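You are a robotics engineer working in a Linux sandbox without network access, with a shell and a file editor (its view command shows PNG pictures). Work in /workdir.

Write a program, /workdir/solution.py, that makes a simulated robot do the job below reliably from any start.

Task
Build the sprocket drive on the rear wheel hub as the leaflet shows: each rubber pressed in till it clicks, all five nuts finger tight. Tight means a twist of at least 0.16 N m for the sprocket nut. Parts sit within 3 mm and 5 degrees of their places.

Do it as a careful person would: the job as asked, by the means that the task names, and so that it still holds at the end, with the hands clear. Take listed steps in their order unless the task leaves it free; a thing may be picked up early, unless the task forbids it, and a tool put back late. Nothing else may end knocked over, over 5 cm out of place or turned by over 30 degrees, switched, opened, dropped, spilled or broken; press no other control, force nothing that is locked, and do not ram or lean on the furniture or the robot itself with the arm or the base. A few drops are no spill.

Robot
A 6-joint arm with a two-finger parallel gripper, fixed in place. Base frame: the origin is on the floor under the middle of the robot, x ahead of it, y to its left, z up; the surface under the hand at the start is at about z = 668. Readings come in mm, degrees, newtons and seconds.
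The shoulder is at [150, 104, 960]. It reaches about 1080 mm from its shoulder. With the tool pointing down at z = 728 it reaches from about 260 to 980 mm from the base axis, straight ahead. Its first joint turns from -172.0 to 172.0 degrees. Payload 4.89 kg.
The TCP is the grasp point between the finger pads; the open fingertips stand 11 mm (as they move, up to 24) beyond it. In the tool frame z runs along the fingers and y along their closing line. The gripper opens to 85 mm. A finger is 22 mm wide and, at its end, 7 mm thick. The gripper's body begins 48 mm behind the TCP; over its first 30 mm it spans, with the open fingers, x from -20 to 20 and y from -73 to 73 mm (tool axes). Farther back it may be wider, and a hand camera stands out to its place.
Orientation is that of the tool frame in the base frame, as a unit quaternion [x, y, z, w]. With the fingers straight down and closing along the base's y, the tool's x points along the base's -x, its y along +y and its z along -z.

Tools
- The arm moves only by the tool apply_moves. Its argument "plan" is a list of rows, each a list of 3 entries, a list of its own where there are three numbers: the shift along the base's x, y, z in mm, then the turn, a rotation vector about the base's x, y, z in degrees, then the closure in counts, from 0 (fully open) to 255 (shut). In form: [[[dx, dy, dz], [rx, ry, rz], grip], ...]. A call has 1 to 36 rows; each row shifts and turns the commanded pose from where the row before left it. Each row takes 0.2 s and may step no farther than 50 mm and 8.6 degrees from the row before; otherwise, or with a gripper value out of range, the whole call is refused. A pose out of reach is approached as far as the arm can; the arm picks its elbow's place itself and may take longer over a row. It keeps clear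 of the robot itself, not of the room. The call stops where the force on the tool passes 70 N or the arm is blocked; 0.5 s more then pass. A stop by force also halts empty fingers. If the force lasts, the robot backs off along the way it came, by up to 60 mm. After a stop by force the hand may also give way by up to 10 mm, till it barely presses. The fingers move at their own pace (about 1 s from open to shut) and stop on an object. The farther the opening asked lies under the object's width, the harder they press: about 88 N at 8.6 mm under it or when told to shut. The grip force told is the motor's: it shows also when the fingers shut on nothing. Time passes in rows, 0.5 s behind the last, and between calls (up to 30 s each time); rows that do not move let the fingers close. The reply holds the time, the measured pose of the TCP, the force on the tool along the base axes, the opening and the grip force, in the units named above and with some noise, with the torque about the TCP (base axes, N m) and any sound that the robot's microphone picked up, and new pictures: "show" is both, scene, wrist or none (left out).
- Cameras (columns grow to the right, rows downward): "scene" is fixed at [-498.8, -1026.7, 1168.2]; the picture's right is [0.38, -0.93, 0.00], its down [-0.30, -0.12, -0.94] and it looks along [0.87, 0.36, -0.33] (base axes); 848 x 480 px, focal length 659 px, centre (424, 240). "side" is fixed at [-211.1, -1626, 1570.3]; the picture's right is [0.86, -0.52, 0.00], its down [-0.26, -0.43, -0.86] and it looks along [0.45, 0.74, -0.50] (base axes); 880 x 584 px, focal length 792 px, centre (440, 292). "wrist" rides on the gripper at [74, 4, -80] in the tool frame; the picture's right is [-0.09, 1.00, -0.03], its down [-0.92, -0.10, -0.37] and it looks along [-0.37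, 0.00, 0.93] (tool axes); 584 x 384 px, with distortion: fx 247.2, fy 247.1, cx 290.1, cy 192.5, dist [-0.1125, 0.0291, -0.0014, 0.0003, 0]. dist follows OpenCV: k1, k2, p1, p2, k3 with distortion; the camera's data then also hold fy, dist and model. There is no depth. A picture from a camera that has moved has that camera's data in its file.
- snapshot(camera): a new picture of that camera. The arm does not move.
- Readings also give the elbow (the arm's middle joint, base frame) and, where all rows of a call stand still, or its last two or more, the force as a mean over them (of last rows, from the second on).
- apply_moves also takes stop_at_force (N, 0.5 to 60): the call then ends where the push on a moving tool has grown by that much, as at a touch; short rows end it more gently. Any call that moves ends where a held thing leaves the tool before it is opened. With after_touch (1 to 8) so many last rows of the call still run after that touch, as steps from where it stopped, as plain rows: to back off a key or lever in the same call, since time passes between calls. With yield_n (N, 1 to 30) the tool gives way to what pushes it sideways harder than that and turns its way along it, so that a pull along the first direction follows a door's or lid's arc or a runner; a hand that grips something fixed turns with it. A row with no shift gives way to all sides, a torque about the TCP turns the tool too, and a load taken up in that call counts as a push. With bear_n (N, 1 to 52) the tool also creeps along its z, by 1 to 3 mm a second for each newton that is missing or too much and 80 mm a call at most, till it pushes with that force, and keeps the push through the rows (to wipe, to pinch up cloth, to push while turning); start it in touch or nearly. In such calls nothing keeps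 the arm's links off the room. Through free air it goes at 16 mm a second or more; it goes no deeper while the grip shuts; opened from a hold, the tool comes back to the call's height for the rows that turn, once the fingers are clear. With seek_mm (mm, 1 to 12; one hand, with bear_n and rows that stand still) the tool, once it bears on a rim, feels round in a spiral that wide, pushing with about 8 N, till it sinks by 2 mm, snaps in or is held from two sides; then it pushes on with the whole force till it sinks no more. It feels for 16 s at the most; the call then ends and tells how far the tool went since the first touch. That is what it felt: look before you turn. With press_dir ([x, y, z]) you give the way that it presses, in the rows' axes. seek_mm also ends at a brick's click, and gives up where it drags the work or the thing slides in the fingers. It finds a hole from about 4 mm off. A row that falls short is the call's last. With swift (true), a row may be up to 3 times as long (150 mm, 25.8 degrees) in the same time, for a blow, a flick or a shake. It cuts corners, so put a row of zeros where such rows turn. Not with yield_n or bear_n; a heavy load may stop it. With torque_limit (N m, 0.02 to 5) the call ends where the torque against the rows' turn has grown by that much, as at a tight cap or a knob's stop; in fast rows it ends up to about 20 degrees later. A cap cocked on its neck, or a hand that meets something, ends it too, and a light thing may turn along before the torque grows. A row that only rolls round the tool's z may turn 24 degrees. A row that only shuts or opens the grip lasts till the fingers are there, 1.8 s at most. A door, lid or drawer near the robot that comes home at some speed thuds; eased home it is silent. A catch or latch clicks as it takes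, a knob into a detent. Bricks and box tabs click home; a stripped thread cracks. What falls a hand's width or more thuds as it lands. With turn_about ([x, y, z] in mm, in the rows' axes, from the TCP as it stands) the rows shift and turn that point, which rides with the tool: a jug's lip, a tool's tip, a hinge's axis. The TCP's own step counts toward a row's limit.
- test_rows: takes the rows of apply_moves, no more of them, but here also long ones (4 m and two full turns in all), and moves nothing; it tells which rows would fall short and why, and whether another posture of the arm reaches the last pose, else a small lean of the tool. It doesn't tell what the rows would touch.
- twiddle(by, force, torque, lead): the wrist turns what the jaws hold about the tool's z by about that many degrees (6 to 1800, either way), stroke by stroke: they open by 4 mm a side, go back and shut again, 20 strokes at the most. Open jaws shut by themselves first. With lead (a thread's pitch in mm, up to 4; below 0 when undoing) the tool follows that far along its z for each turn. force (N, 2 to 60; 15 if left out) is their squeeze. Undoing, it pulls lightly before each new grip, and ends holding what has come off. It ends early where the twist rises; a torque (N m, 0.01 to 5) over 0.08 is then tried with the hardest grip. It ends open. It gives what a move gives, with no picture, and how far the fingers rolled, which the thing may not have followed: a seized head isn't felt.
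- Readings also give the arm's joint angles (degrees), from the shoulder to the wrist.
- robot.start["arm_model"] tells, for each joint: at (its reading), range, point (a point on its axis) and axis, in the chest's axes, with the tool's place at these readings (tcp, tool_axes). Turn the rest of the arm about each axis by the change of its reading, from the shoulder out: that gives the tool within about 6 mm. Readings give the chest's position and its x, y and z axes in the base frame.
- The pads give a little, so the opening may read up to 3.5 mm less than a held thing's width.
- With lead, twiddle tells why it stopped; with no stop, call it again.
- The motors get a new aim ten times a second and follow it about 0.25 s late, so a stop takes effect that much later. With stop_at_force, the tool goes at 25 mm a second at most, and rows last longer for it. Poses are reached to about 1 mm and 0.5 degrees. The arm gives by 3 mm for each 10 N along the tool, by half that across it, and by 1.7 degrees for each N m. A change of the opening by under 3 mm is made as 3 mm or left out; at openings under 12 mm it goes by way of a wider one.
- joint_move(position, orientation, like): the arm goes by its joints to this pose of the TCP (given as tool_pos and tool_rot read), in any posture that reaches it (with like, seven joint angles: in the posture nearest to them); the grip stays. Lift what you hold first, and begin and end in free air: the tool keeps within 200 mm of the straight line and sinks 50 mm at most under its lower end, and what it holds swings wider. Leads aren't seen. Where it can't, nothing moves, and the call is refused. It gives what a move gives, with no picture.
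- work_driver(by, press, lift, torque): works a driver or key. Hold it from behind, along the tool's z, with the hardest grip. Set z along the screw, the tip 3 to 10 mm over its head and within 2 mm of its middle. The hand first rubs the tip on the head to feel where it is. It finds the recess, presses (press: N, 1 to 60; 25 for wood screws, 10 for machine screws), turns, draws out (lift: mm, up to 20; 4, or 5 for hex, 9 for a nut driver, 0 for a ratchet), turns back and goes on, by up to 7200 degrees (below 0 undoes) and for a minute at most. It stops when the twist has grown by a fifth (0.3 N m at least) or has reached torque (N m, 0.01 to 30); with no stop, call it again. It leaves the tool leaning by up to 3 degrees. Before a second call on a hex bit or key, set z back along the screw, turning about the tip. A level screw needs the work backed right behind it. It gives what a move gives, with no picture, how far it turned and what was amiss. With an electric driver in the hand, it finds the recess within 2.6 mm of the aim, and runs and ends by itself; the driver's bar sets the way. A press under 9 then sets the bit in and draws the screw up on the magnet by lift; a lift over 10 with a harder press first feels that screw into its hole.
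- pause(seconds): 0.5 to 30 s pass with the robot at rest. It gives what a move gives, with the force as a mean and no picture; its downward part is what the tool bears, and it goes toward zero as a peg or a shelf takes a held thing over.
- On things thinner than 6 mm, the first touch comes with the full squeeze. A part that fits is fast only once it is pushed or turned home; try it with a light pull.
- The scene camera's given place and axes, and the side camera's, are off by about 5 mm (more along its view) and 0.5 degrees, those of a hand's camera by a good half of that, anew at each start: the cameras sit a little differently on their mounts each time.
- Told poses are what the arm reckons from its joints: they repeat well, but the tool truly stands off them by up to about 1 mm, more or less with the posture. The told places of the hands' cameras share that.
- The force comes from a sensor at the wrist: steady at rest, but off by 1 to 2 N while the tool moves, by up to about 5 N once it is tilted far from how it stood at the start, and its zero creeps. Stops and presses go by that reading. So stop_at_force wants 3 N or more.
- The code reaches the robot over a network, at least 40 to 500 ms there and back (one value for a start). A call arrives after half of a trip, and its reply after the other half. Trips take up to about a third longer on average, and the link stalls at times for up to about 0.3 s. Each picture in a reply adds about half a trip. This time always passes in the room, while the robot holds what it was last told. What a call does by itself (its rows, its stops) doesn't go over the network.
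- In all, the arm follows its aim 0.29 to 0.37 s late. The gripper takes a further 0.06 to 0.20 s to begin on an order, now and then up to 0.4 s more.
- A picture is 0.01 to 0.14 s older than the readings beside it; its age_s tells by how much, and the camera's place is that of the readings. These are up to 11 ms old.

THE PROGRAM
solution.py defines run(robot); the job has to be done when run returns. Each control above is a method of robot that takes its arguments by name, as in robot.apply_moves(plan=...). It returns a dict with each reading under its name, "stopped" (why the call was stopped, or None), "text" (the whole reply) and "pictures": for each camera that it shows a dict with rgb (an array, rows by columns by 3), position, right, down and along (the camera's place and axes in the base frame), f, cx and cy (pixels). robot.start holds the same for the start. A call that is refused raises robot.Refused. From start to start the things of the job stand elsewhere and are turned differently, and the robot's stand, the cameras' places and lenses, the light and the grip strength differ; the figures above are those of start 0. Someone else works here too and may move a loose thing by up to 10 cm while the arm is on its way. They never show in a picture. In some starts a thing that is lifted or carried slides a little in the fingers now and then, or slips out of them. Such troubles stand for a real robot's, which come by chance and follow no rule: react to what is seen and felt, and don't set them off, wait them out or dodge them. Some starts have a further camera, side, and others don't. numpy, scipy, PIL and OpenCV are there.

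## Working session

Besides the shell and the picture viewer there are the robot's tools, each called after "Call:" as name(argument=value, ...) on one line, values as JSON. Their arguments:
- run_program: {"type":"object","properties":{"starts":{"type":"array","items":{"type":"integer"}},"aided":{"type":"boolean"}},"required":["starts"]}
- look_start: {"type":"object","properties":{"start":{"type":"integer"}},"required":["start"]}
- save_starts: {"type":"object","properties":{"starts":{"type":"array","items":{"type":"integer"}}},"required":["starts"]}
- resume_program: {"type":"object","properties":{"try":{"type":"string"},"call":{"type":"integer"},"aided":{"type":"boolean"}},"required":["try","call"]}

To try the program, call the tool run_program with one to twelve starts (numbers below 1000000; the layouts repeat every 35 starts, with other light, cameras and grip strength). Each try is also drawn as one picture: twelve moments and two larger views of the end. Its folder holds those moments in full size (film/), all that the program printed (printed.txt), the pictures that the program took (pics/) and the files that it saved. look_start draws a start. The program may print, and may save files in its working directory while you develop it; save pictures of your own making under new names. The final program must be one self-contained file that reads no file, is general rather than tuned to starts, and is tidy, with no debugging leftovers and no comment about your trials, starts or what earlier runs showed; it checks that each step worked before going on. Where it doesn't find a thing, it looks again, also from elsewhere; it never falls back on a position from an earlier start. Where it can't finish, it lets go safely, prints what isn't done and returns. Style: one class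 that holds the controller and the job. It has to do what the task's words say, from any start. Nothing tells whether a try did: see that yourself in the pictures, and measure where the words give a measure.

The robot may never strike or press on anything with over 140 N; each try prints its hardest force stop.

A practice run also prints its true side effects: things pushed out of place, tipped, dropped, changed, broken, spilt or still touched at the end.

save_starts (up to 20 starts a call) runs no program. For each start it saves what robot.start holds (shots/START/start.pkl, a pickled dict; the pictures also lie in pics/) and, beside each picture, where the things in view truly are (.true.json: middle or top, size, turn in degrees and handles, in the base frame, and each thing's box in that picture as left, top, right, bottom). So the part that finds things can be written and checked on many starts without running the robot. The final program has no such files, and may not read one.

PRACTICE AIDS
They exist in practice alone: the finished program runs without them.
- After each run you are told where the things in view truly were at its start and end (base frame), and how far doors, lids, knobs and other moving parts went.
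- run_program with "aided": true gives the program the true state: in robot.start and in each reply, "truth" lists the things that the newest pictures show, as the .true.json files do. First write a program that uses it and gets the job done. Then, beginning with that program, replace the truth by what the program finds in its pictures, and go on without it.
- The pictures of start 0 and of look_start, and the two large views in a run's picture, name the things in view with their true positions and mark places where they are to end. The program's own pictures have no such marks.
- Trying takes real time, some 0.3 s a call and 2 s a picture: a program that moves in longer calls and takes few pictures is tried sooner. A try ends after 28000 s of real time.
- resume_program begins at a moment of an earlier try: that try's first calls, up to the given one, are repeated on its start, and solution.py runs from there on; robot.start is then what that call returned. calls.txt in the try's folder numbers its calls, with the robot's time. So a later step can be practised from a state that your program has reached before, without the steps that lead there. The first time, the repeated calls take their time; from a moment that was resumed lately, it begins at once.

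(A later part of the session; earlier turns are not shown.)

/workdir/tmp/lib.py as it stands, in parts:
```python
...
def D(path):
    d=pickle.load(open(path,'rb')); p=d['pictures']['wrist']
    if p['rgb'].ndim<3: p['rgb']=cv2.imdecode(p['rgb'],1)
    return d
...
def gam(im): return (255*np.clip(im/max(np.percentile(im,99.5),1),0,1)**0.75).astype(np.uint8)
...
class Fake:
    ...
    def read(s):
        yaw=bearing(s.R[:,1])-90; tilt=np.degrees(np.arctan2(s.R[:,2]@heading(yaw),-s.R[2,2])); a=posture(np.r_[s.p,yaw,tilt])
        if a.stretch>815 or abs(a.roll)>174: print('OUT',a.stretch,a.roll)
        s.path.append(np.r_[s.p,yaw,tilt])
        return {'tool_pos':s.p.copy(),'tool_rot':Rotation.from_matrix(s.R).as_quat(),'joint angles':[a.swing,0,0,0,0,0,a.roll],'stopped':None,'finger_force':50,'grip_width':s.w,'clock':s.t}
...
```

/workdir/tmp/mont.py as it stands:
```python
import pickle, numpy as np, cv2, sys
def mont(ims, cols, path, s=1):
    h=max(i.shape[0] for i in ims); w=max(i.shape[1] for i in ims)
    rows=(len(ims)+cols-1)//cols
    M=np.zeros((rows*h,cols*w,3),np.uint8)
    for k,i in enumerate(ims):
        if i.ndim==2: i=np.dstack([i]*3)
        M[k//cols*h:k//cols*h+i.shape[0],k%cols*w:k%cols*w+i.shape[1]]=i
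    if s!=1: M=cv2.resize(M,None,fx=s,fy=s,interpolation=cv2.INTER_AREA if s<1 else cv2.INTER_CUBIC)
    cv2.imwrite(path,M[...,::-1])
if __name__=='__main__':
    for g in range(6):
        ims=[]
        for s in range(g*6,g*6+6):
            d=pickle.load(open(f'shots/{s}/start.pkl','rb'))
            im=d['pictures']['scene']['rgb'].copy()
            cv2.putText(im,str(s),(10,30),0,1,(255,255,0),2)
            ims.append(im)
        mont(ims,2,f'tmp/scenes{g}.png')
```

Call:
run_program(starts=[5,0], aided=true)

```text
start 5: the program crashed; ended at 1035 s after 481 calls; force stops 0; side effects: cd nut0 is still touched; cd nut3 is still touched; picture: runs/012_start5/film.png
truly, at the start (base frame, mm): distance sleeve middle [483.0, -474.0, 784.0], turned -130.0 degrees; sprocket carrier middle [693.0, -134.0, 805.0], turned 61.0 degrees; rear sprocket middle [650.0, -516.0, 798.0], turned 131.0 degrees; wheel spacer middle [574.0, -159.0, 786.0], turned 56.0 degrees; cush rubber middle [715.0, 27.0, 791.0], turned 78.0 degrees; cush rubber middle [635.0, 94.0, 791.0], turned 95.0 degrees; cush rubber middle [471.0, -148.0, 791.0], turned 118.0 degrees; cush rubber middle [442.0, -87.0, 791.0], turned -120.0 degrees; cush rubber middle [530.0, -449.0, 791.0], turned 125.0 degrees; sprocket nut middle [791.0, -305.0, 785.0], turned -59.0 degrees; sprocket nut middle [431.0, -372.0, 785.0], turned 127.0 degrees; sprocket nut middle [497.0, -546.0, 785.0], turned 141.0 degrees; sprocket nut middle [473.0, -321.0, 785.0], turned 75.0 degrees; sprocket nut middle [322.0, -386.0, 785.0], turned -97.0 degrees
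truly, at the end (base frame, mm): distance sleeve middle [658.0, -304.0, 852.0], turned -119.0 degrees; sprocket carrier middle [658.0, -304.0, 862.0], turned 45.0 degrees; rear sprocket middle [658.0, -304.0, 869.0], turned 117.0 degrees; wheel spacer middle [574.0, -159.0, 786.0], turned 56.0 degrees; cush rubber middle [615.0, -326.0, 843.0], turned 80.0 degrees; cush rubber middle [706.0, -312.0, 843.0], turned 98.0 degrees; cush rubber middle [624.0, -270.0, 843.0], turned 89.0 degrees; cush rubber middle [680.0, -261.0, 843.0], turned -84.0 degrees; cush rubber middle [666.0, -352.0, 843.0], turned 173.0 degrees; sprocket nut middle [711.0, -277.0, 888.0], turned 18.0 degrees; sprocket nut middle [431.0, -372.0, 785.0], turned 127.0 degrees; sprocket nut middle [497.0, -546.0, 785.0], turned 141.0 degrees; sprocket nut middle [712.0, -279.0, 901.0], turned 26.0 degrees; sprocket nut middle [322.0, -386.0, 785.0], turned -97.0 degrees; hub leaflet middle [952.0, -321.0, 919.0], turned -99.0 degrees; sprocket rest middle [660.0, -524.0, 787.0], turned -113.0 degrees
the sleeve has shifted in the fingers; trying again
the rubber is no longer where it was; trying again
the nut would not go into its place; trying again
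the nut would not go into its place; trying again
the nut slipped out of the fingers; trying again
the nut would not go into its place; trying again
Traceback (most recent call last):
  File "solution.py", line 1162, in run
    SprocketDrive(robot).work()
    ~~~~~~~~~~~~~~~~~~~~~~~~~^^
  File "solution.py", line 1147, in work
    self.attempt(self.put_nut, stud)
    ~~~~~~~~~~~~^^^^^^^^^^^^^^^^^^^^
  File "solution.py", line 1158, in attempt
    raise LookupError("gave up")
LookupError: gave up

start 0: the program ran to its end; ended at 1390 s after 675 calls; force stops 0; side effects: the hand isn't clear of cd collar; picture: runs/012_start0/film.png
truly, at the start (base frame, mm): distance sleeve middle [207.0, -698.0, 673.0], turned -126.0 degrees; sprocket carrier middle [669.0, -439.0, 693.0], turned -74.0 degrees; rear sprocket middle [567.0, -895.0, 686.0], turned -111.0 degrees; wheel spacer middle [259.0, -903.0, 675.0], turned 136.0 degrees; cush rubber middle [381.0, -404.0, 680.0], turned 138.0 degrees; cush rubber middle [384.0, -623.0, 680.0], turned 77.0 degrees; cush rubber middle [424.0, -565.0, 680.0], turned -52.0 degrees; cush rubber middle [576.0, -526.0, 680.0], turned -135.0 degrees; cush rubber middle [285.0, -766.0, 680.0], turned -174.0 degrees; sprocket nut middle [381.0, -733.0, 674.0], turned 155.0 degrees; sprocket nut middle [245.0, -637.0, 674.0], turned -159.0 degrees; sprocket nut middle [363.0, -945.0, 674.0], turned 41.0 degrees; sprocket nut middle [315.0, -439.0, 674.0], turned 140.0 degrees; sprocket nut middle [303.0, -612.0, 674.0], turned -50.0 degrees; cylinder head leaflet middle [546.0, -11.0, 790.0], turned 123.0 degrees; knurled cover nut middle [769.0, -227.0, 783.0], turned 80.0 degrees
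truly, at the end (base frame, mm): distance sleeve middle [524.0, -703.0, 739.0], turned -127.0 degrees; sprocket carrier middle [524.0, -703.0, 748.0], turned -101.0 degrees; rear sprocket middle [524.0, -703.0, 755.0], turned -100.0 degrees; wheel spacer middle [524.0, -703.0, 779.0], turned 140.0 degrees; cush rubber middle [530.0, -747.0, 730.0], turned -144.0 degrees; cush rubber middle [567.0, -711.0, 730.0], turned 43.0 degrees; cush rubber middle [484.0, -722.0, 730.0], turned -39.0 degrees; cush rubber middle [493.0, -671.0, 730.0], turned 172.0 degrees; cush rubber middle [545.0, -664.0, 730.0], turned -119.0 degrees; sprocket nut middle [573.0, -680.0, 763.0], turned -44.0 degrees; sprocket nut middle [471.0, -693.0, 763.0], turned 6.0 degrees; sprocket nut middle [498.0, -750.0, 763.0], turned -41.0 degrees; sprocket nut middle [517.0, -649.0, 763.0], turned -96.0 degrees; sprocket nut middle [561.0, -743.0, 763.0], turned 132.0 degrees; sprocket rest middle [571.0, -895.0, 675.0], turned -121.0 degrees; hub leaflet middle [767.0, -837.0, 790.0], turned -100.0 degrees
```

```bash
cd /workdir; grep -n "after_tight\|put_nut" runs/012_start0/log.txt | grep -v "take>" | head -60 | cut -c1-210
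```

```text
312:282 t547 put_nut>insert>travel>follow d[48.84 23.87 69.78] j-148.7 F[-0.2, -0.2, 0.6] T[0.01, -0.04, 0.02] w17.2 f87.8  
313:   look v057 put_nut>insert>look_at_held>look
315:284 t548 put_nut>insert>settle>follow d[49.34 22.77 63.78] j-149.2 F[-0.4, 0.0, 0.6] T[-0.01, -0.05, 0.02] w17.2 f88.1  
316:285 t550 put_nut>insert>settle>follow d[48.44 22.67 63.68] j-149.1 F[-0.2, 0.0, 0.7] T[0.0, -0.04, 0.01] w17.2 f87.9  
317:286 t551 put_nut>insert>settle>follow d[48.54 22.67 63.58] j-149.3 F[-0.3, 0.2, 0.7] T[-0.02, -0.03, 0.02] w17.2 f87.5  
318:287 t552 put_nut>insert>settle>follow d[49.14 22.67 64.78] j-149.2 F[-1.0, -0.1, -0.1] T[0.01, -0.15, 0.0] w17.2 f88.0  
319:288 t555 put_nut>insert>feel d[49.14 23.07 58.08] j-149.1 F[0.6, -0.2, 1.5] T[0.01, -0.01, 0.01] w17.2 f88.1 STOP stopped in row 12: the force on the tool changed by as much as was asked; the commanded po 
320:289 t558 put_nut>follow d[49.74 22.67 57.18] j151.2 F[0.0, -0.1, 3.6] T[-0.02, 0.06, 0.03] w17.2 f88.0  
321:290 t560 put_nut>release>grip d[49.64 22.97 55.58] j151.2 F[0.0, 0.0, 0.9] T[0.0, -0.01, 0.01] w26.0 f0.1  
322:291 t564 put_nut>follow d[48.64 22.57 56.08] j-149.3 F[-0.2, 0.1, 0.9] T[-0.01, -0.03, 0.01] w26.0 f0.0  
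323:292 t566 put_nut>grip d[48.74 22.67 56.08] j-149.4 F[0.3, 0.3, 0.6] T[-0.02, -0.06, 0.02] w17.2 f87.5  
324:293 t570 put_nut>follow d[49.44 23.27 54.78] j151.1 F[-1.0, -1.2, 3.8] T[0.04, -0.03, 0.0] w17.2 f87.7  
325:294 t571 put_nut>release>grip d[49.44 23.27 54.78] j151.1 F[-0.4, -0.1, 0.9] T[0.02, -0.07, 0.01] w26.0 f0.3  
326:295 t575 put_nut>follow d[49.54 22.77 54.28] j-149.1 F[0.0, -0.2, 0.7] T[0.03, 0.0, 0.0] w26.0 f0.0  
327:296 t577 put_nut>grip d[49.54 22.77 54.28] j-149.1 F[-0.8, -0.1, 0.5] T[-0.01, -0.03, 0.01] w17.2 f87.8  
328:297 t581 put_nut>follow d[49.64 23.47 53.18] j150.9 F[-0.6, -0.3, 0.3] T[-0.07, -0.03, 0.02] w17.2 f86.9  
329:298 t582 put_nut>release>grip d[49.64 23.37 53.08] j150.9 F[-0.3, 0.0, 0.6] T[-0.01, -0.04, 0.02] w26.0 f0.5  
330:299 t586 put_nut>follow d[48.44 22.87 53.58] j-149.1 F[-0.5, 0.0, 0.1] T[0.01, -0.07, 0.02] w26.0 f0.0  
331:300 t588 put_nut>grip d[48.54 22.97 53.68] j-149.1 F[0.3, 0.4, 0.6] T[-0.01, -0.08, 0.02] w17.2 f87.4  
332:301 t592 put_nut>follow d[49.64 22.67 52.68] j151.3 F[-0.2, -0.2, 3.3] T[-0.06, -0.09, 0.03] w17.2 f88.2  
333:302 t593 put_nut>release>grip d[49.84 22.67 51.58] j151.3 F[-0.1, 0.2, 0.7] T[-0.03, -0.02, 0.0] w26.0 f0.1  
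334:303 t597 put_nut>follow d[48.74 22.97 52.68] j-149.2 F[-0.1, -0.1, 0.7] T[0.01, -0.03, 0.01] w26.0 f0.1  
335:304 t599 put_nut>grip d[48.84 22.97 52.68] j-149.2 F[0.2, 0.7, 0.5] T[-0.04, -0.06, -0.01] w17.7 f87.0  
336:305 t603 put_nut>follow d[49.24 23.27 51.28] j151.1 F[-0.7, 0.2, 3.3] T[-0.12, -0.02, 0.02] w17.7 f88.1  
337:306 t604 put_nut>release>grip d[49.34 23.07 50.48] j151.1 F[-0.5, 0.2, 0.6] T[-0.04, -0.08, 0.01] w26.0 f0.0  
338:307 t608 put_nut>follow d[49.14 22.47 51.28] j-149.1 F[-0.2, -0.2, 0.6] T[0.03, -0.06, 0.0] w26.0 f0.0  
339:308 t610 put_nut>grip d[49.04 22.37 51.38] j-149.1 F[-0.7, -0.2, 0.7] T[0.0, -0.04, -0.01] w17.7 f87.6  
340:309 t614 put_nut>follow d[49.74 23.57 50.08] j151.4 F[-0.2, -0.5, 3.2] T[0.02, -0.06, 0.02] w17.7 f87.9  
341:310 t615 put_nut>release>grip d[49.64 23.27 49.18] j150.9 F[-0.3, 0.3, 1.1] T[-0.04, -0.06, 0.01] w26.0 f0.1  
342:311 t619 put_nut>follow d[48.84 23.17 50.38] j-148.9 F[-0.6, -0.7, 0.6] T[0.09, -0.1, 0.0] w26.0 f0.0  
343:312 t621 put_nut>grip d[48.84 23.17 50.48] j-148.9 F[-0.3, -0.2, 0.8] T[0.04, -0.08, -0.02] w17.7 f87.9  
344:313 t629 put_nut>follow d[49.34 23.37 49.28] j114.7 F[-0.3, -0.6, 0.5] T[0.09, -0.07, 0.02] w17.7 f87.9  
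345:314 t630 put_nut>follow d[49.14 23.77 49.18] j126.2 F[-0.6, 2.0, 0.6] T[0.12, 0.06, -0.18] w17.7 f87.3 STOP stopped in row 4: the torque grew by the amount asked; the commanded pose is now the measu 
346:315 t632 put_nut>release>grip d[49.44 23.17 49.38] j125.7 F[0.1, 0.1, 0.6] T[-0.02, 0.02, 0.02] w26.0 f0.1  
347:316 t636 put_nut>follow d[49.34 23.07 49.48] j5.7 F[-0.6, 0.0, 0.4] T[-0.01, -0.09, 0.01] w26.0 f0.2  
348:317 t638 put_nut>grip d[49.24 22.97 49.58] j5.8 F[-1.0, -0.7, 0.7] T[-0.05, -0.08, -0.04] w17.7 f87.8  
349:318 t639 put_nut d[49.34 22.77 49.38] j6.3 F[-0.7, -1.7, 1.2] T[0.03, -0.08, 0.08] w17.7 f87.5  
350:319 t640 put_nut d[49.34 22.57 49.38] j7.1 F[0.5, -2.8, 0.4] T[-0.08, -0.15, 0.22] w17.7 f87.5  
351:320 t642 put_nut d[49.24 22.67 49.38] j8.2 F[1.0, -3.1, 0.6] T[-0.01, -0.06, 0.21] w17.7 f87.8  
352:321 t643 put_nut d[49.24 22.57 49.28] j9.0 F[0.8, -2.9, 0.6] T[-0.03, -0.1, 0.23] w17.7 f87.6  
353:322 t644 put_nut d[49.14 22.57 49.28] j10.1 F[0.3, -3.0, 0.4] T[-0.01, -0.13, 0.21] w17.7 f87.9  
354:323 t646 put_nut d[49.24 22.57 49.18] j11.3 F[0.2, -2.9, 0.6] T[0.04, -0.28, 0.24] w17.7 f87.7  
355:324 t647 put_nut d[49.24 22.47 49.28] j11.9 F[0.4, -2.7, 0.5] T[-0.1, -0.12, 0.22] w17.7 f87.3  
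356:325 t648 put_nut d[49.34 22.57 49.18] j13.1 F[1.0, -2.9, 0.7] T[0.04, -0.16, 0.26] w17.7 f87.7  
357:326 t650 put_nut d[49.24 22.57 49.38] j14.1 F[1.0, -3.1, 0.3] T[-0.02, -0.08, 0.26] w17.7 f87.9  
358:327 t651 put_nut d[49.14 22.57 49.38] j15.1 F[1.0, -3.3, 0.6] T[0.0, -0.04, 0.29] w17.2 f87.8  
359:328 t652 put_nut d[49.14 22.47 49.38] j16.0 F[1.1, -3.3, 0.7] T[-0.05, -0.04, 0.33] w17.2 f87.7  
360:329 t654 put_nut>release>grip d[48.94 23.37 49.48] j16.6 F[-0.4, -0.1, 0.4] T[0.0, -0.06, 0.0] w26.0 f0.0  
375:342 t683 put_nut>insert>travel>follow d[-52.96   9.47  69.18] j-150.0 F[-0.8, -0.3, 0.4] T[0.01, -0.12, 0.01] w17.2 f87.3  
376:   look v061 put_nut>insert>look_at_held>look
378:344 t684 put_nut>insert>settle>follow d[-53.86   7.67  63.38] j-149.9 F[-0.1, 0.5, 0.8] T[-0.09, -0.03, 0.0] w17.2 f88.0  
379:345 t685 put_nut>insert>settle>follow d[-52.56   8.17  63.68] j-149.9 F[-0.3, 0.3, 1.1] T[-0.03, -0.04, 0.0] w17.2 f87.9  
380:346 t686 put_nut>insert>settle>follow d[-53.26   9.07  63.38] j-149.9 F[0.1, -0.1, 0.6] T[0.0, -0.01, 0.01] w17.2 f87.7  
381:347 t688 put_nut>insert>settle>follow d[-53.76   7.67  64.48] j-150.1 F[0.0, 0.4, 0.3] T[-0.06, 0.0, 0.0] w17.2 f88.4  
382:348 t690 put_nut>insert>feel d[-53.76   7.87  57.88] j-150.0 F[-0.7, 0.0, 1.3] T[-0.06, -0.02, 0.01] w17.2 f87.7 STOP stopped in row 8: the force on the tool changed by as much as was asked; the commanded p
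383:349 t694 put_nut>follow d[-51.86   8.67  56.88] j150.2 F[-0.6, -0.1, 3.7] T[-0.04, -0.06, 0.01] w17.2 f88.1  
384:350 t695 put_nut>release>grip d[-51.76   9.07  55.18] j150.4 F[-0.2, -0.1, 0.4] T[0.01, -0.04, 0.01] w26.0 f0.0  
385:351 t699 put_nut>follow d[-53.46   7.37  55.78] j-150.2 F[-0.4, 0.3, 0.6] T[-0.05, -0.05, -0.01] w26.0 f0.1  
386:352 t701 put_nut>grip d[-53.36   7.47  55.78] j-150.2 F[0.1, 0.4, 0.6] T[-0.06, -0.07, 0.01] w17.2 f87.8  
387:353 t705 put_nut>follow d[-52.16   8.97  54.48] j150.3 F[1.4, -3.4, 0.9] T[-0.11, -0.12, 0.01] w17.2 f87.6  
```

View /workdir/runs/012_start0/film.png

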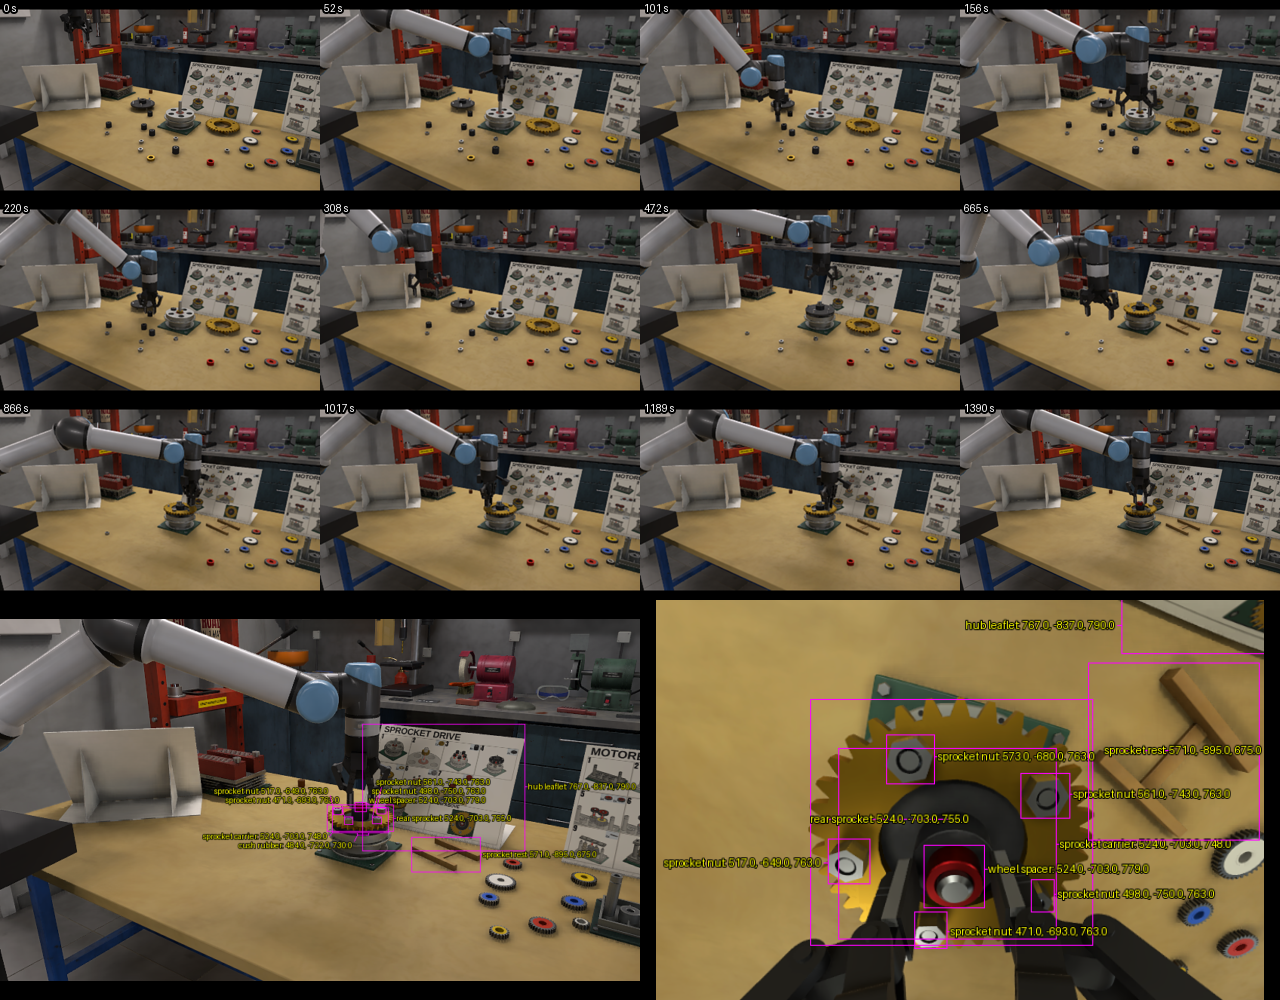

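```bash
cd /workdir && python3 - <<'EOF'
import re
L=open('runs/012_start0/log.txt').read().splitlines()
for l in L:
    m=re.match(r'\d+ t\d+ (\S+) d\[(.*?)\] j(\S+) F\[.*?\] T\[.*, (\S+)\] w(\S+) f\S+ (.*)',l)
    if not m: continue
    if m[1]=='put_nut': print(f'{m[3]}:{m[4]}',m[6].strip(),end=' ')
    if 'torque grew' in l: print('\nSTOP',m[3],m[4],m[2].split()[-1],end=' | ')
print()
EOF
grep -n "heard" runs/012_start0/log.txt | cut -c1-200; echo; grep -n "measure" runs/012_start0/log.txt | grep -v ">" | awk 'NR%1==0' | sed 's/lean\[[^]]*\]//; s/ d\[[^]]*\]//' | cut -c1-90 | head -64
```

```text
STOP 126.2 -0.18 49.18 | 6.3:0.08  7.1:0.22  8.2:0.21  9.0:0.23  10.1:0.21  11.3:0.24  11.9:0.22  13.1:0.26  14.1:0.26  15.1:0.29  16.0:0.33  
STOP 126.8 -0.23 48.88 | 6.5:0.06  7.5:0.04  8.4:0.07  9.5:0.11  10.3:0.11  11.4:0.23  12.0:0.27  13.0:0.28  14.1:0.28  15.1:0.31  
STOP 128.4 -0.21 50.28 | 7.9:0.1  8.6:0.12  9.8:0.21  10.7:0.27  11.7:0.26  12.8:0.29  13.6:0.32  
STOP 130.2 -0.23 48.78 | 10.1:0.14  10.8:0.14  12.0:0.23  12.7:0.18  13.8:0.29  15.0:0.29  15.7:0.3  16.8:0.24  17.8:0.33  18.8:0.36  19.7:0.4  20.6:0.33  21.5:0.41  22.4:0.4  23.8:0.48  25.5:0.46  27.2:0.51  29.4:0.51  31.3:0.64  33.2:0.72  35.1:0.72  36.9:0.73  38.9:0.82  40.6:0.84  42.7:0.87  44.8:0.91  46.5:1.02  48.5:0.95  50.5:1.03  52.4:1.04  54.2:1.06  56.1:1.17  58.3:1.16  60.0:1.25  62.3:1.09  64.3:1.2  66.2:1.12  68.2:1.13  70.5:1.1  72.4:1.07  
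STOP 130.7 -0.22 49.78 | 10.4:0.06  11.1:0.18  12.3:0.21  13.3:0.23  14.2:0.2  15.3:0.25  16.4:0.31  17.1:0.29  18.1:0.34  19.0:0.31  20.0:0.41  20.9:0.42  21.9:0.43  23.0:0.41  23.8:0.37  25.7:0.42  27.6:0.59  29.7:0.54  31.3:0.66  33.3:0.6  35.1:0.69  37.2:0.78  39.1:0.79  41.1:0.81  42.9:0.84  45.1:0.86  46.8:1.02  48.8:0.98  50.7:1.03  52.6:1.07  54.6:1.15  56.6:1.13  58.5:1.16  60.6:1.17  62.6:1.15  64.5:1.14  66.8:1.12  68.6:1.06  70.7:1.1  72.6:1.06  
97:90 t198 press_rubber>press d[21.34 38.87 31.78] j55.2 F[-1.0, 6.0, 21.5] T[0.13, 0.0, -0.02] w8.5 f1.1  {'heard': 'snap'}
130:120 t249 press_rubber>press d[-29.66  31.17  31.98] j-20.8 F[-0.6, 2.4, 14.5] T[0.02, 0.08, 0.01] w8.5 f0.1  {'heard': 'snap'}
163:150 t302 press_rubber>press d[-39.16 -19.43  31.68] j85.2 F[-0.7, 2.5, 21.3] T[0.24, 0.14, 0.03] w7.6 f0.8  {'heard': 'snap'}
204:187 t365 press_rubber>press d[  6.04 -43.33  31.78] j-164.6 F[-1.8, 3.0, 13.2] T[0.19, -0.01, 0.03] w8.1 f0.0  {'heard': 'snap'}
245:224 t426 press_rubber>press d[43.94 -7.83 31.68] j126.8 F[-1.6, 2.6, 14.0] T[0.2, 0.05, 0.02] w8.5 f1.1  {'heard': 'snap'}

46:   measure sleeve q0.71 a20.0  err[-0.06  0.47  0.15] yaw-126.0 tilt0
49:   measure sleeve q0.94 a12.0  err[0.4  0.23 0.5 ] yaw-126.0 tilt0
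58:   measure sleeve q0.88 a36.0  err[-0.25  0.11  0.1 ] yaw-125.0 tilt0
69:   measure rubber q0.80 a-0.0  err[-0.03  0.51 -0.76] yaw-174.0 tilt0
72:   measure rubber q0.77 a56.0  err[0.15 0.37 0.27] yaw-174.0 tilt0
81:   measure rubber q0.54 a32.0  err[0.58 0.3  0.07] yaw-122.0 tilt0
103:   measure rubber q0.84 a36.0  err[-0.37  0.1  -0.95] yaw-135.0 tilt0
106:   measure rubber q0.89 a28.0  err[-0.52 -0.16  0.27] yaw-135.0 tilt0
115:   measure rubber q0.37 a52.0  err[0.74 0.32 0.57] yaw174.0 tilt0
136:   measure rubber q0.83 a4.0  err[ 0.11  0.35 -0.71] yaw-52.0 tilt0
139:   measure rubber q0.84 a40.0  err[ 0.31 -0.09  0.27] yaw-52.0 tilt0
148:   measure rubber q0.55 a36.0  err[-0.01 -0.11  0.56] yaw-40.0 tilt1
169:   measure rubber q0.82 a8.0  err[ 0.48  0.58 -1.42] yaw138.0 tilt0
172:   measure rubber q0.87 a28.0  err[0.21 0.08 0.27] yaw138.0 tilt0
181:   measure rubber q0.59 a16.0  err[-0.05  0.89  0.47] yaw-142.0 tilt1
189:   measure rubber q0.50 a8.0  err[0.34 0.72 0.57] yaw-142.0 tilt0
210:   measure rubber q0.82 a4.0  err[-0.04 -0.17 -0.85] yaw77.0 tilt0
213:   measure rubber q0.83 a8.0  err[ 0.19 -0.37  0.27] yaw77.0 tilt0
222:   measure rubber q0.62 a44.0  err[-0.36 -0.3   0.67] yaw44.0 tilt1
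230:   measure rubber q0.60 a28.0  err[ 0.48 -0.19  0.07] yaw44.0 tilt1
251:   measure carrier q0.71 a51.8  err[0.11 0.79 0.24] yaw-74.0 tilt0
254:   measure carrier q0.70 a52.1  err[0.02 0.41 0.32] yaw-74.0 tilt0
263:   measure carrier q0.63 a26.4  err[0.44 0.13 0.23] yaw-100.0 tilt0
274:   measure carrier q0.27 a25.9  err[-0.01  0.41  0.64] yaw-100.0 tilt0
279:   measure sprocket q0.87 a14.9  err[0.49 0.58 0.22] yaw-111.0 tilt0
282:   measure sprocket q0.71 a14.8  err[-0.02  0.5  -0.7 ] yaw-111.0 tilt0
291:   measure sprocket q0.63 a25.8  err[-0.37 -0.89 -0.54] yaw-100.0 tilt0
302:   measure nut q0.84 a35.5  err[-0.07  0.19 -0.65] yaw155.0 tilt0
305:   measure nut q0.95 a35.9  err[-0.05 -0.34 -0.01] yaw155.0 tilt0
314:   measure nut q0.70 a55.4  err[-0.22  0.34  0.19] yaw-123.0 tilt1
365:   measure nut q0.82 a22.3  err[-0.45 -0.02  0.06] yaw-159.0 tilt0
368:   measure nut q0.95 a20.8  err[-1.   -0.24 -0.01] yaw-159.0 tilt0
377:   measure nut q0.69 a50.8  err[ 0.08  0.21 -0.11] yaw-69.0 tilt0
427:   measure nut q0.81 a9.7  err[ 0.35  0.76 -0.77] yaw-50.0 tilt0
430:   measure nut q0.94 a9.5  err[-0.08  0.66 -0.01] yaw-50.0 tilt0
437:   measure nut q0.71 a52.3  err[-0.3   0.33  0.79] yaw55.0 tilt1
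484:   measure nut q0.82 a20.1  err[-0.28  0.28 -0.1 ] yaw140.0 tilt0
487:   measure nut q0.95 a20.4  err[-0.68  0.03 -0.01] yaw140.0 tilt0
496:   measure nut q0.74 a54.8  err[0.57 0.02 0.09] yaw-125.0 tilt0
576:   measure nut q0.76 a41.6  err[ 0.51 -0.13 -0.49] yaw41.0 tilt0
579:   measure nut q0.91 a41.4  err[ 0.26  0.17 -0.01] yaw41.0 tilt0
593:   measure nut q0.83 a39.3  err[-0.44  0.39 -0.32] yaw39.0 tilt0
596:   measure nut q0.78 a38.8  err[-0.1   0.14 -0.01] yaw39.0 tilt0
603:   measure nut q0.64 a50.1  err[-0.38  0.31  0.49] yaw-69.0 tilt0
611:   measure nut q0.66 a50.6  err[0.3  0.19 0.89] yaw-69.0 tilt0
691:   measure spacer q0.73 a28.0  err[ 0.31  0.28 -0.3 ] yaw136.0 tilt0
694:   measure spacer q0.89 a16.0  err[0.08 0.04 0.44] yaw136.0 tilt0
708:   measure spacer q0.74 a28.0  err[-0.24  0.51 -0.1 ] yaw138.0 tilt0
711:   measure spacer q0.54 a52.0  err[-0.29  0.41  0.44] yaw138.0 tilt0
720:   measure spacer q0.62 a32.0  err[-0.42  0.47  0.64] yaw140.0 tilt1
```

```bash
cd /workdir && cat > lg.sh <<'EOF'
#!/bin/bash
# usage: lg.sh run from to : compact log lines
sed -n "$2,$3p" /workdir/runs/$1/log.txt | sed -E 's/>follow//; s/put_[a-z]+>//; s/slide_on>//; s/stopped in row ([0-9]+): /r\1 /; s/the force on the tool changed by as much as was asked[^{]*/force /; s/the torque grew[^{]*/torque /; s/ lean\[ ?-?0\. +-?0\. ?\]//; s/  +/ /g; s/T\[[^,]*, [^,]*, /T[/' | cut -c1-170
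EOF
chmod +x lg.sh; grep -n "slide_on" runs/012_start5/log.txt | head -1 | cut -c1-20; grep -n "put_nut>take>locate>look_round>look" runs/012_start5/log.txt | cut -c1-20 | tr '\n' ' '; wc -l runs/012_start5/log.txt
```

```text
44:43 t120 slide_on>
370:   look v078 put 372:   look v079 put 387:   look v081 put 389:   look v082 put 429:   look v087 put 431:   look v088 put 470:   look v093 put 472:   look v094 put 475:   look v095 put 477:   look v096 put 480:   look v097 put 482:   look v098 put 485:   look v099 put 487:   look v100 put 490:   look v101 put 492:   look v102 put 507:   look v104 put 509:   look v105 put 545 runs/012_start5/log.txt
```

```bash
cd /workdir && ./lg.sh 012_start5 48 72; echo ...; ./lg.sh 012_start5 373 470
```

```text
 measure sleeve q0.81 d[-175.38 -170.07 -58.54] a8.0 err[-0.36 -0.23 0.15] yaw-130.0 tilt0
47 t131 take>pick>travel d[-175.61 -169.84 0.91] j-88.5 F[0.0, 0.1, 0.5] T[0.0] w54.1 f0.0 
 look v021 take>pick>look
 measure sleeve q0.95 d[-175.21 -170.11 -58.11] a28.0 err[-0.19 -0.27 0.58] yaw-130.0 tilt0
49 t133 take>pick>settle d[-175.21 -170.04 -30.69] j-88.6 F[1.0, 0.6, 0.3] T[0.02] w41.9 f0.0 
50 t135 take>pick>feel d[-175.11 -170.44 -43.79] j-88.6 F[0.2, 0.0, 0.4] T[0.04] w41.9 f0.0 
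51 t137 take>pick>grip d[-175.11 -170.44 -43.59] j-88.6 F[0.6, -0.1, 0.3] T[0.04] w31.4 f51.7 
52 t141 insert>travel d[-0.41 0.26 92.61] j-68.3 F[0.5, -0.5, 0.5] T[0.01] w30.7 f52.5 
 look v022 insert>look_at_held>look
 measure sleeve q0.00 d[-0.26 0.2 78.09] a0.0 err[-0.25 0.04 -0.22] yaw-121.0 tilt1
54 t145 travel d[-206.11 53.66 -34.99] j-79.1 F[-0.1, 0.3, -0.2] T[0.02] w30.7 f51.1 
55 t148 feel d[-205.91 53.56 -43.59] j-79.1 F[0.9, 0.5, 0.8] T[0.01] w30.7 f51.9 STOP r13 force 
56 t150 release>grip d[-205.91 53.56 -43.59] j-79.6 F[1.3, 0.7, 0.5] T[0.0] w39.6 f0.0 
57 t153 take>locate>look_round>travel d[-206.11 54.06 72.01] j-84.7 F[-0.2, 1.3, -0.6] T[0.01] w84.8 f0.0 
 look v023 take>locate>look_round>look
59 t160 take>locate>look_round>travel d[-206.11 54.26 72.01] j84.8 F[0.5, 0.0, 0.3] T[0.01] w84.8 f0.1 
 look v024 take>locate>look_round>look
 measure sleeve q0.81 d[-206.39 53.39 -58.5 ] a28.0 err[-0.37 -0.77 0.19] yaw-121.0 tilt0
61 t163 take>pick>travel d[-206.61 53.96 1.51] j72.6 F[0.4, 0.4, 0.4] T[0.02] w54.1 f0.1 
 look v025 take>pick>look
 measure sleeve q0.72 d[-206.22 53.7 -58.11] a12.0 err[-0.2 -0.46 0.58] yaw-121.0 tilt0
63 t165 take>pick>settle d[-206.01 53.46 -30.79] j72.6 F[1.0, 0.5, -0.1] T[0.03] w41.9 f0.1 
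64 t166 take>pick>settle d[-206.11 53.46 -30.79] j72.6 F[1.0, 0.2, -0.3] T[0.02] w41.9 f0.1 
65 t168 take>pick>settle d[-206.11 53.46 -30.79] j72.6 F[1.0, 0.5, -0.4] T[0.02] w41.9 f0.1 
66 t169 take>pick>settle d[-206.01 53.46 -30.79] j72.8 F[1.0, -0.1, -0.4] T[0.01] w41.9 f0.1 
...
 measure nut q0.90 d[132.02 -1.07 -57.19] a1.8 err[-0.97 -0.23 -0.01] yaw-59.0 tilt0
332 t739 take>pick>travel d[135.09 -1.34 4.31] j-29.4 F[0.5, 1.3, 1.0] T[0.11] w42.2 f0.0 
 look v080 take>pick>look
 measure nut q0.96 d[132.25 -0.95 -57.11] a1.3 err[-0.74 -0.11 0.08] yaw-59.0 tilt0
334 t741 take>pick>settle d[136.39 -0.44 -26.89] j-29.4 F[0.8, 1.2, 0.0] T[0.1] w31.7 f0.2 
335 t743 take>pick>settle d[135.89 -1.64 -26.59] j-29.5 F[0.9, 1.1, 0.1] T[0.1] w31.7 f0.1 
336 t744 take>pick>settle d[136.39 -0.54 -27.69] j-28.9 F[0.5, 1.4, 0.2] T[0.12] w31.7 f0.2 
337 t745 take>pick>settle d[136.49 -0.54 -26.69] j-29.4 F[0.4, 1.0, 0.0] T[0.09] w31.7 f0.0 
338 t748 take>pick>feel d[135.69 -0.64 -41.39] j-29.4 F[0.3, 1.2, 0.1] T[0.12] w31.7 f0.0 
339 t750 take>pick>grip d[135.59 -0.64 -41.19] j-29.4 F[0.6, 0.7, 0.6] T[0.1] w22.1 f51.6 
340 t754 take>put_down>travel d[ 1.39 213.86 -33.29] j-18.0 F[0.4, 1.4, 0.9] T[0.13] w21.4 f51.7 
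341 t757 take>put_down>feel d[ 1.09 213.96 -41.19] j-18.0 F[0.9, 1.1, 1.0] T[0.12] w21.4 f52.1 STOP r13 force 
342 t759 take>put_down>release>grip d[ 1.09 213.96 -41.19] j-18.0 F[0.4, 1.3, 0.5] T[0.13] w28.4 f0.2 
343 t763 take>locate>look_round>travel d[ -0.91 213.86 72.21] j-84.7 F[2.3, 0.1, -0.4] T[-0.01] w85.1 f0.0 
 look v081 take>locate>look_round>look
345 t770 take>locate>look_round>travel d[ -1.11 213.96 71.71] j84.8 F[2.1, 0.0, 1.0] T[-0.02] w85.1 f0.0 
 look v082 take>locate>look_round>look
 measure nut q0.89 d[ -2.49 213.92 -56.87] a51.3 err[-0.48 -0.24 0.31] yaw-69.0 tilt0
347 t774 take>pick>travel d[ -2.61 213.66 2.81] j77.4 F[1.2, 0.6, 0.2] T[0.04] w42.9 f0.1 
 look v083 take>pick>look
 measure nut q0.73 d[ -2.35 214. -57.11] a51.3 err[-0.34 -0.16 0.08] yaw-69.0 tilt0
349 t776 take>pick>settle d[ -2.01 213.46 -29.39] j76.9 F[0.3, -0.7, -0.3] T[0.01] w30.7 f0.1 
350 t777 take>pick>settle d[ -2.51 214.86 -29.59] j77.5 F[0.7, -0.5, -0.4] T[0.01] w30.7 f0.1 
351 t778 take>pick>settle d[ -2.31 213.26 -28.29] j77.4 F[1.0, 0.0, 0.1] T[0.0] w30.7 f0.2 
352 t780 take>pick>settle d[ -2.41 215.06 -29.89] j77.0 F[0.7, 0.2, 0.1] T[0.02] w30.7 f0.1 
353 t782 take>pick>feel d[ -2.51 214.96 -42.29] j77.0 F[2.0, -0.2, 0.2] T[0.01] w30.7 f0.1 
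354 t784 take>pick>grip d[ -2.61 215.06 -42.19] j77.0 F[1.9, 0.3, 0.4] T[0.01] w19.1 f52.1 
355 t792 insert>travel d[54.19 24.66 70.81] j-149.9 F[1.2, 0.1, 0.6] T[0.0] w19.1 f51.8 
 look v084 insert>look_at_held>look
 measure nut q0.80 d[53.72 25.53 55.89] a25.1 err[-0.26 0.37 0.08] yaw146.0 tilt0
357 t794 insert>settle d[54.49 25.26 64.91] j-149.9 F[1.0, 0.5, 0.1] T[0.01] w19.1 f51.3 
358 t795 insert>settle d[53.59 25.46 65.11] j-150.4 F[0.6, 0.2, 0.3] T[0.03] w19.1 f51.5 
359 t796 insert>settle d[54.49 25.26 64.71] j-149.8 F[0.4, 0.5, -0.6] T[0.05] w19.1 f51.4 
360 t798 insert>settle d[54.39 25.26 64.71] j-150.4 F[1.0, 0.3, -0.6] T[0.03] w19.1 f51.8 
361 t800 insert>feel d[54.19 25.66 61.41] j-150.3 F[1.5, 0.2, 1.1] T[0.0] w19.1 f52.1 STOP r9 force 
362 t801 insert d[54.09 25.06 71.21] j-149.9 F[1.3, -0.2, 0.2] T[0.01] w19.1 f51.5 
 look v085 insert>look_at_held>look
 measure nut q0.81 d[53.7 26.09 56.29] a24.7 err[-0.29 -0.07 0.48] yaw146.0 tilt1
364 t803 insert>settle d[53.79 25.26 64.61] j-149.9 F[1.3, 0.3, -0.2] T[0.01] w19.1 f51.9 
365 t804 insert>settle d[53.79 25.26 64.61] j-150.4 F[0.9, 0.4, 0.0] T[0.02] w19.1 f52.0 
366 t806 insert>settle d[54.09 25.16 65.51] j-149.8 F[1.6, 0.3, -1.1] T[0.0] w19.1 f51.6 
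367 t807 insert>settle d[53.99 25.06 65.51] j-150.5 F[1.2, -0.3, -0.9] T[0.01] w19.1 f51.3 
368 t809 insert>feel d[54.29 25.26 61.71] j-150.4 F[1.2, 0.6, 0.0] T[0.0] w19.1 f51.4 STOP r9 force 
369 t810 insert d[54.39 25.46 70.81] j-150.0 F[1.0, -0.4, -0.1] T[-0.01] w19.1 f52.0 
 look v086 insert>look_at_held>look
 measure nut q0.80 d[53.86 25.96 55.89] a25.5 err[-0.13 -0.2 0.08] yaw146.0 tilt2
371 t812 insert>settle d[54.29 25.46 64.71] j-149.8 F[1.1, 0.2, -0.4] T[0.02] w19.1 f51.7 
372 t813 insert>settle d[54.19 25.36 64.81] j-150.5 F[0.9, 0.7, -0.2] T[0.04] w19.1 f51.7 
373 t815 insert>settle d[54.79 26.46 65.81] j-149.7 F[0.3, -0.3, -0.3] T[0.02] w19.1 f51.6 
374 t816 insert>settle d[53.69 25.66 64.81] j-150.3 F[1.6, 0.0, -0.4] T[0.01] w19.1 f52.3 
375 t818 insert>feel d[53.99 26.06 61.71] j-150.2 F[1.3, -0.3, 1.0] T[0.01] w19.1 f51.6 STOP r8 force 
376 t820 insert d[54.29 25.26 71.31] j-150.3 F[0.9, 1.2, -0.8] T[-0.01] w19.1 f51.6 
377 t823 travel d[110.39 185.26 -34.69] j-139.8 F[0.7, 0.3, 0.8] T[0.03] w19.1 f51.8 
378 t826 feel d[110.79 185.36 -41.69] j-139.8 F[1.4, -1.3, 0.8] T[-0.02] w19.1 f51.7 STOP r13 force 
379 t828 release>grip d[110.79 185.36 -41.59] j-139.8 F[1.5, -0.9, 0.6] T[0.0] w28.1 f0.1 
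380 t832 take>locate>look_round>travel d[109.69 186.46 71.61] j-85.1 F[1.2, 0.2, -0.6] T[0.02] w85.1 f0.1 
 look v087 take>locate>look_round>look
382 t838 take>locate>look_round>travel d[109.89 186.36 72.01] j85.1 F[0.7, 0.3, -0.3] T[0.0] w85.1 f0.1 
 look v088 take>locate>look_round>look
 measure nut q0.89 d[109.97 186.24 -57.15] a29.8 err[-0.01 0.08 0.04] yaw150.0 tilt0
384 t842 take>pick>travel d[109.69 186.26 2.51] j99.8 F[1.3, 0.3, 0.9] T[0.01] w42.9 f0.1 
 look v089 take>pick>look
 measure nut q0.79 d[109.96 186.51 -57.11] a29.2 err[-0.02 0.35 0.08] yaw150.0 tilt0
386 t844 take>pick>settle d[109.59 186.26 -29.59] j99.8 F[1.6, -0.6, 0.1] T[0.01] w30.7 f0.1 
387 t846 take>pick>settle d[110.59 186.76 -29.49] j99.9 F[1.0, -0.8, 0.0] T[0.01] w30.7 f0.1 
388 t847 take>pick>settle d[109.39 186.36 -28.89] j100.3 F[1.3, -0.6, -0.2] T[0.01] w30.7 f0.1 
389 t848 take>pick>settle d[109.69 186.66 -28.99] j100.0 F[0.8, 0.0, -0.2] T[0.02] w30.7 f0.0 
390 t851 take>pick>feel d[110.09 186.06 -42.39] j100.0 F[1.1, 0.1, 0.3] T[0.01] w30.7 f0.1 
391 t852 take>pick>grip d[110.09 186.06 -42.39] j100.0 F[1.0, -0.3, 0.4] T[0.01] w19.1 f52.1 
392 t861 insert>travel d[54.29 27.26 89.11] j-150.1 F[1.6, 0.6, -0.8] T[0.01] w19.1 f52.0 
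393 t862 insert>travel d[54.09 27.36 70.11] j-150.1 F[1.7, 0.9, 0.2] T[0.0] w19.1 f51.6 
 look v090 insert>look_at_held>look
 measure nut q0.79 d[54.18 26.97 55.4 ] a24.8 err[ 0.19 -0.19 0.58] yaw26.0 tilt0
395 t864 insert>settle d[53.79 26.46 65.01] j-150.0 F[1.6, -0.2, 0.4] T[0.02] w19.1 f52.1 
396 t865 insert>settle d[52.89 26.76 65.31] j-150.0 F[1.8, -0.8, -0.3] T[0.02] w19.1 f52.1 
397 t866 insert>settle d[53.89 26.36 64.11] j-149.7 F[1.6, -0.1, 0.2] T[-0.01] w19.1 f51.9 
398 t868 insert>settle d[53.99 26.56 65.01] j-150.2 F[0.3, 0.1, 0.3] T[-0.02] w19.1 f51.8 
399 t870 insert>feel d[53.69 26.66 61.31] j-150.2 F[1.0, -0.6, 0.3] T[0.0] w19.1 f51.6 STOP r10 force 
400 t872 insert d[52.99 26.56 64.41] j-150.1 F[0.4, -1.3, -17.0] T[-0.02] w19.1 f51.8 
 look v091 insert>look_at_held>look
 measure nut q0.73 d[52.65 26.41 49.7 ] a25.9 err[-0.34 -0.75 0.88] yaw26.0 tilt2
402 t873 insert>settle d[54.39 26.26 71.21] j-150.0 F[1.7, 0.7, -0.5] T[0.02] w19.1 f52.2 
403 t875 insert>settle d[53.59 26.76 64.91] j-150.0 F[1.7, -0.4, -0.1] T[0.03] w19.1 f51.5 
404 t876 insert>settle d[53.69 26.86 65.01] j-149.7 F[1.3, -0.4, 0.1] T[0.03] w19.1 f51.8 
405 t877 insert>settle d[54.69 26.26 64.61] j-150.0 F[1.2, -0.1, 0.3] T[0.02] w19.1 f52.0 
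406 t880 insert>feel d[54.29 26.26 61.51] j-150.1 F[0.8, 0.1, 0.3] T[0.03] w19.1 f51.7 STOP r9 force 
407 t881 insert d[53.09 25.96 64.31] j-150.2 F[0.1, -2.5, -14.0] T[-0.01] w19.1 f51.7 
 look v092 insert>look_at_held>look
 measure nut q0.72 d[53.04 26.56 49.59] a25.0 err[ 0.06 -0.6 0.78] yaw26.0 tilt2
409 t883 insert>settle d[53.19 26.06 64.81] j-150.1 F[-1.0, -2.7, -15.0] T[0.04] w19.1 f52.0 
410 t884 insert>settle d[53.39 26.06 65.11] j-150.0 F[-3.1, 0.4, -12.8] T[-0.02] w19.1 f52.1 
411 t885 insert>settle d[53.29 26.06 65.31] j-149.7 F[-2.5, 0.7, -12.2] T[0.0] w19.1 f51.3 
412 t887 insert>settle d[53.39 25.96 65.31] j-149.7 F[-5.9, 1.4, -10.4] T[-0.02] w19.1 f51.6 
413 t890 insert>feel d[54.49 25.76 62.01] j-149.7 F[-1.4, 1.7, 3.2] T[0.0] w19.1 f52.2 
414 t891 insert d[53.49 25.76 63.91] j-150.0 F[-1.1, -0.3, -10.9] T[0.02] w19.1 f52.0 
415 t893 travel d[56.19 48.26 95.51] j-149.0 F[1.6, -0.2, -0.3] T[0.0] w5.9 f0.0 STOP r3 the held thing left the tool; the commanded pose is now the measured one 
416 t896 take>locate>look_round>travel d[56.29 48.26 83.21] j-84.9 F[1.9, -0.1, -0.1] T[0.03] w85.1 f0.1 
 look v093 take>locate>look_round>look
```

```bash
cd /workdir && grep -n "measure" runs/012_start5/log.txt | grep -v ">" | awk '$4<"q0.56"' | cut -c1-150; cat > tmp/see.py <<'EOF'
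from lib import *
# see.py cols scale run:n[:x0,y0,x1,y1] ...
ims=[]
for a in sys.argv[3:]:
    r,n,*c=a.split(':'); im=D(f'/workdir/runs/{r}/v{int(n):03d}.pkl')['pictures']['wrist']['rgb']
    if c: x0,y0,x1,y1=map(int,c[0].split(',')); im=im[y0:y1,x0:x1]
    ims.append(gam(im.astype(float)))
mont(ims,int(sys.argv[1]),'m.png',float(sys.argv[2]))
EOF
grep -n "look v" runs/012_start0/log.txt | grep "held\|find_studs" | awk '{print $3,$4}' | sed 's/>.*//' | tr '\n' ' '; cd tmp; C=190,170,370,330; python3 see.py 4 2 012_start5:22:$C 012_start0:22:$C 012_start0:26:$C 012_start0:30:$C 012_start0:38:$C 012_start5:84:$C 012_start5:91:$C 012_start0:57:$C
```

```text
57:   measure sleeve q0.00 d[-0.26  0.2  78.09] a0.0 lean[0. 0.] err[-0.25  0.04 -0.22] yaw-121.0 tilt1
89:   measure rubber q0.00 d[-187.38  156.12  -44.09] a0.0 lean[0. 0.] err[ 28.63 -61.05   0.59] yaw-120.0 tilt0
94:   measure rubber q0.00 d[-187.38  156.12  -44.09] a0.0 lean[0. 0.] err[ 28.63 -61.05   0.59] yaw-120.0 tilt0
253:   measure rubber q0.00 d[-216.18  217.37  -44.09] a0.0 lean[0. 0.] err[-182.17  183.21  -51.41] yaw89.0 tilt0
258:   measure rubber q0.08 d[-65.8   82.62 -38.81] a40.0 lean[ 0. -0.] err[-31.79  48.46 -46.13] yaw89.0 tilt0
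263:   measure rubber q0.31 d[-183.27  -15.6   -48.47] a32.0 lean[ 0. -0.] err[-140.25    6.24  -55.79] yaw80.0 tilt0
268:   measure rubber q0.23 d[-223.18  -65.56  -41.91] a36.0 lean[ 0. -0.] err[-180.17  -43.72  -49.24] yaw80.0 tilt0
273:   measure rubber q0.15 d[ 81.13  58.47 -40.38] a24.0 lean[-0.  0.] err[ 59.15  15.31 -47.7 ] yaw-84.0 tilt0
278:   measure rubber q0.27 d[133.61   1.33 -50.46] a16.0 lean[ 0. -0.] err[111.62 -41.83 -57.78] yaw-84.0 tilt0
283:   measure rubber q0.22 d[ 193.57 -114.05  -42.42] a56.0 lean[-0.  0.] err[185.58 -66.21 -49.75] yaw173.0 tilt0
346:   measure carrier q0.38 d[ 0.39 -0.5  39.99] a26.7 lean[0.1 0.1] err[-0.59 -0.66  0.15] yaw45.0 tilt0
473:   measure nut q0.00 d[ 56.11  48.7  -57.11] a0.0 lean[0. 0.] err[   2.12   21.54 -103.92] yaw25.0 tilt0
478:   measure nut q0.04 d[ 69.71 -51.97 -54.28] a11.9 lean[-0.  0.] err[  15.72  -79.13 -101.1 ] yaw25.0 tilt0
483:   measure nut q0.31 d[ 62.64 -84.79 -59.97] a18.6 lean[ 0. -0.] err[   8.65 -111.95 -106.79] yaw25.0 tilt0
488:   measure nut q0.14 d[-86.43 -61.32 -59.43] a-1.5 lean[0. 0.] err[ 98.58 -44.48  -2.24] yaw75.0 tilt0
v021 slide_on v025 put_rubber v029 put_rubber v033 put_rubber v037 put_rubber v038 put_rubber v042 put_rubber v043 put_rubber v047 put_carrier v048 find_studs v049 find_studs v053 put_sprocket v057 put_nut v061 put_nut v065 put_nut v069 put_nut v076 put_nut v077 put_nut v084 slide_on 
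```

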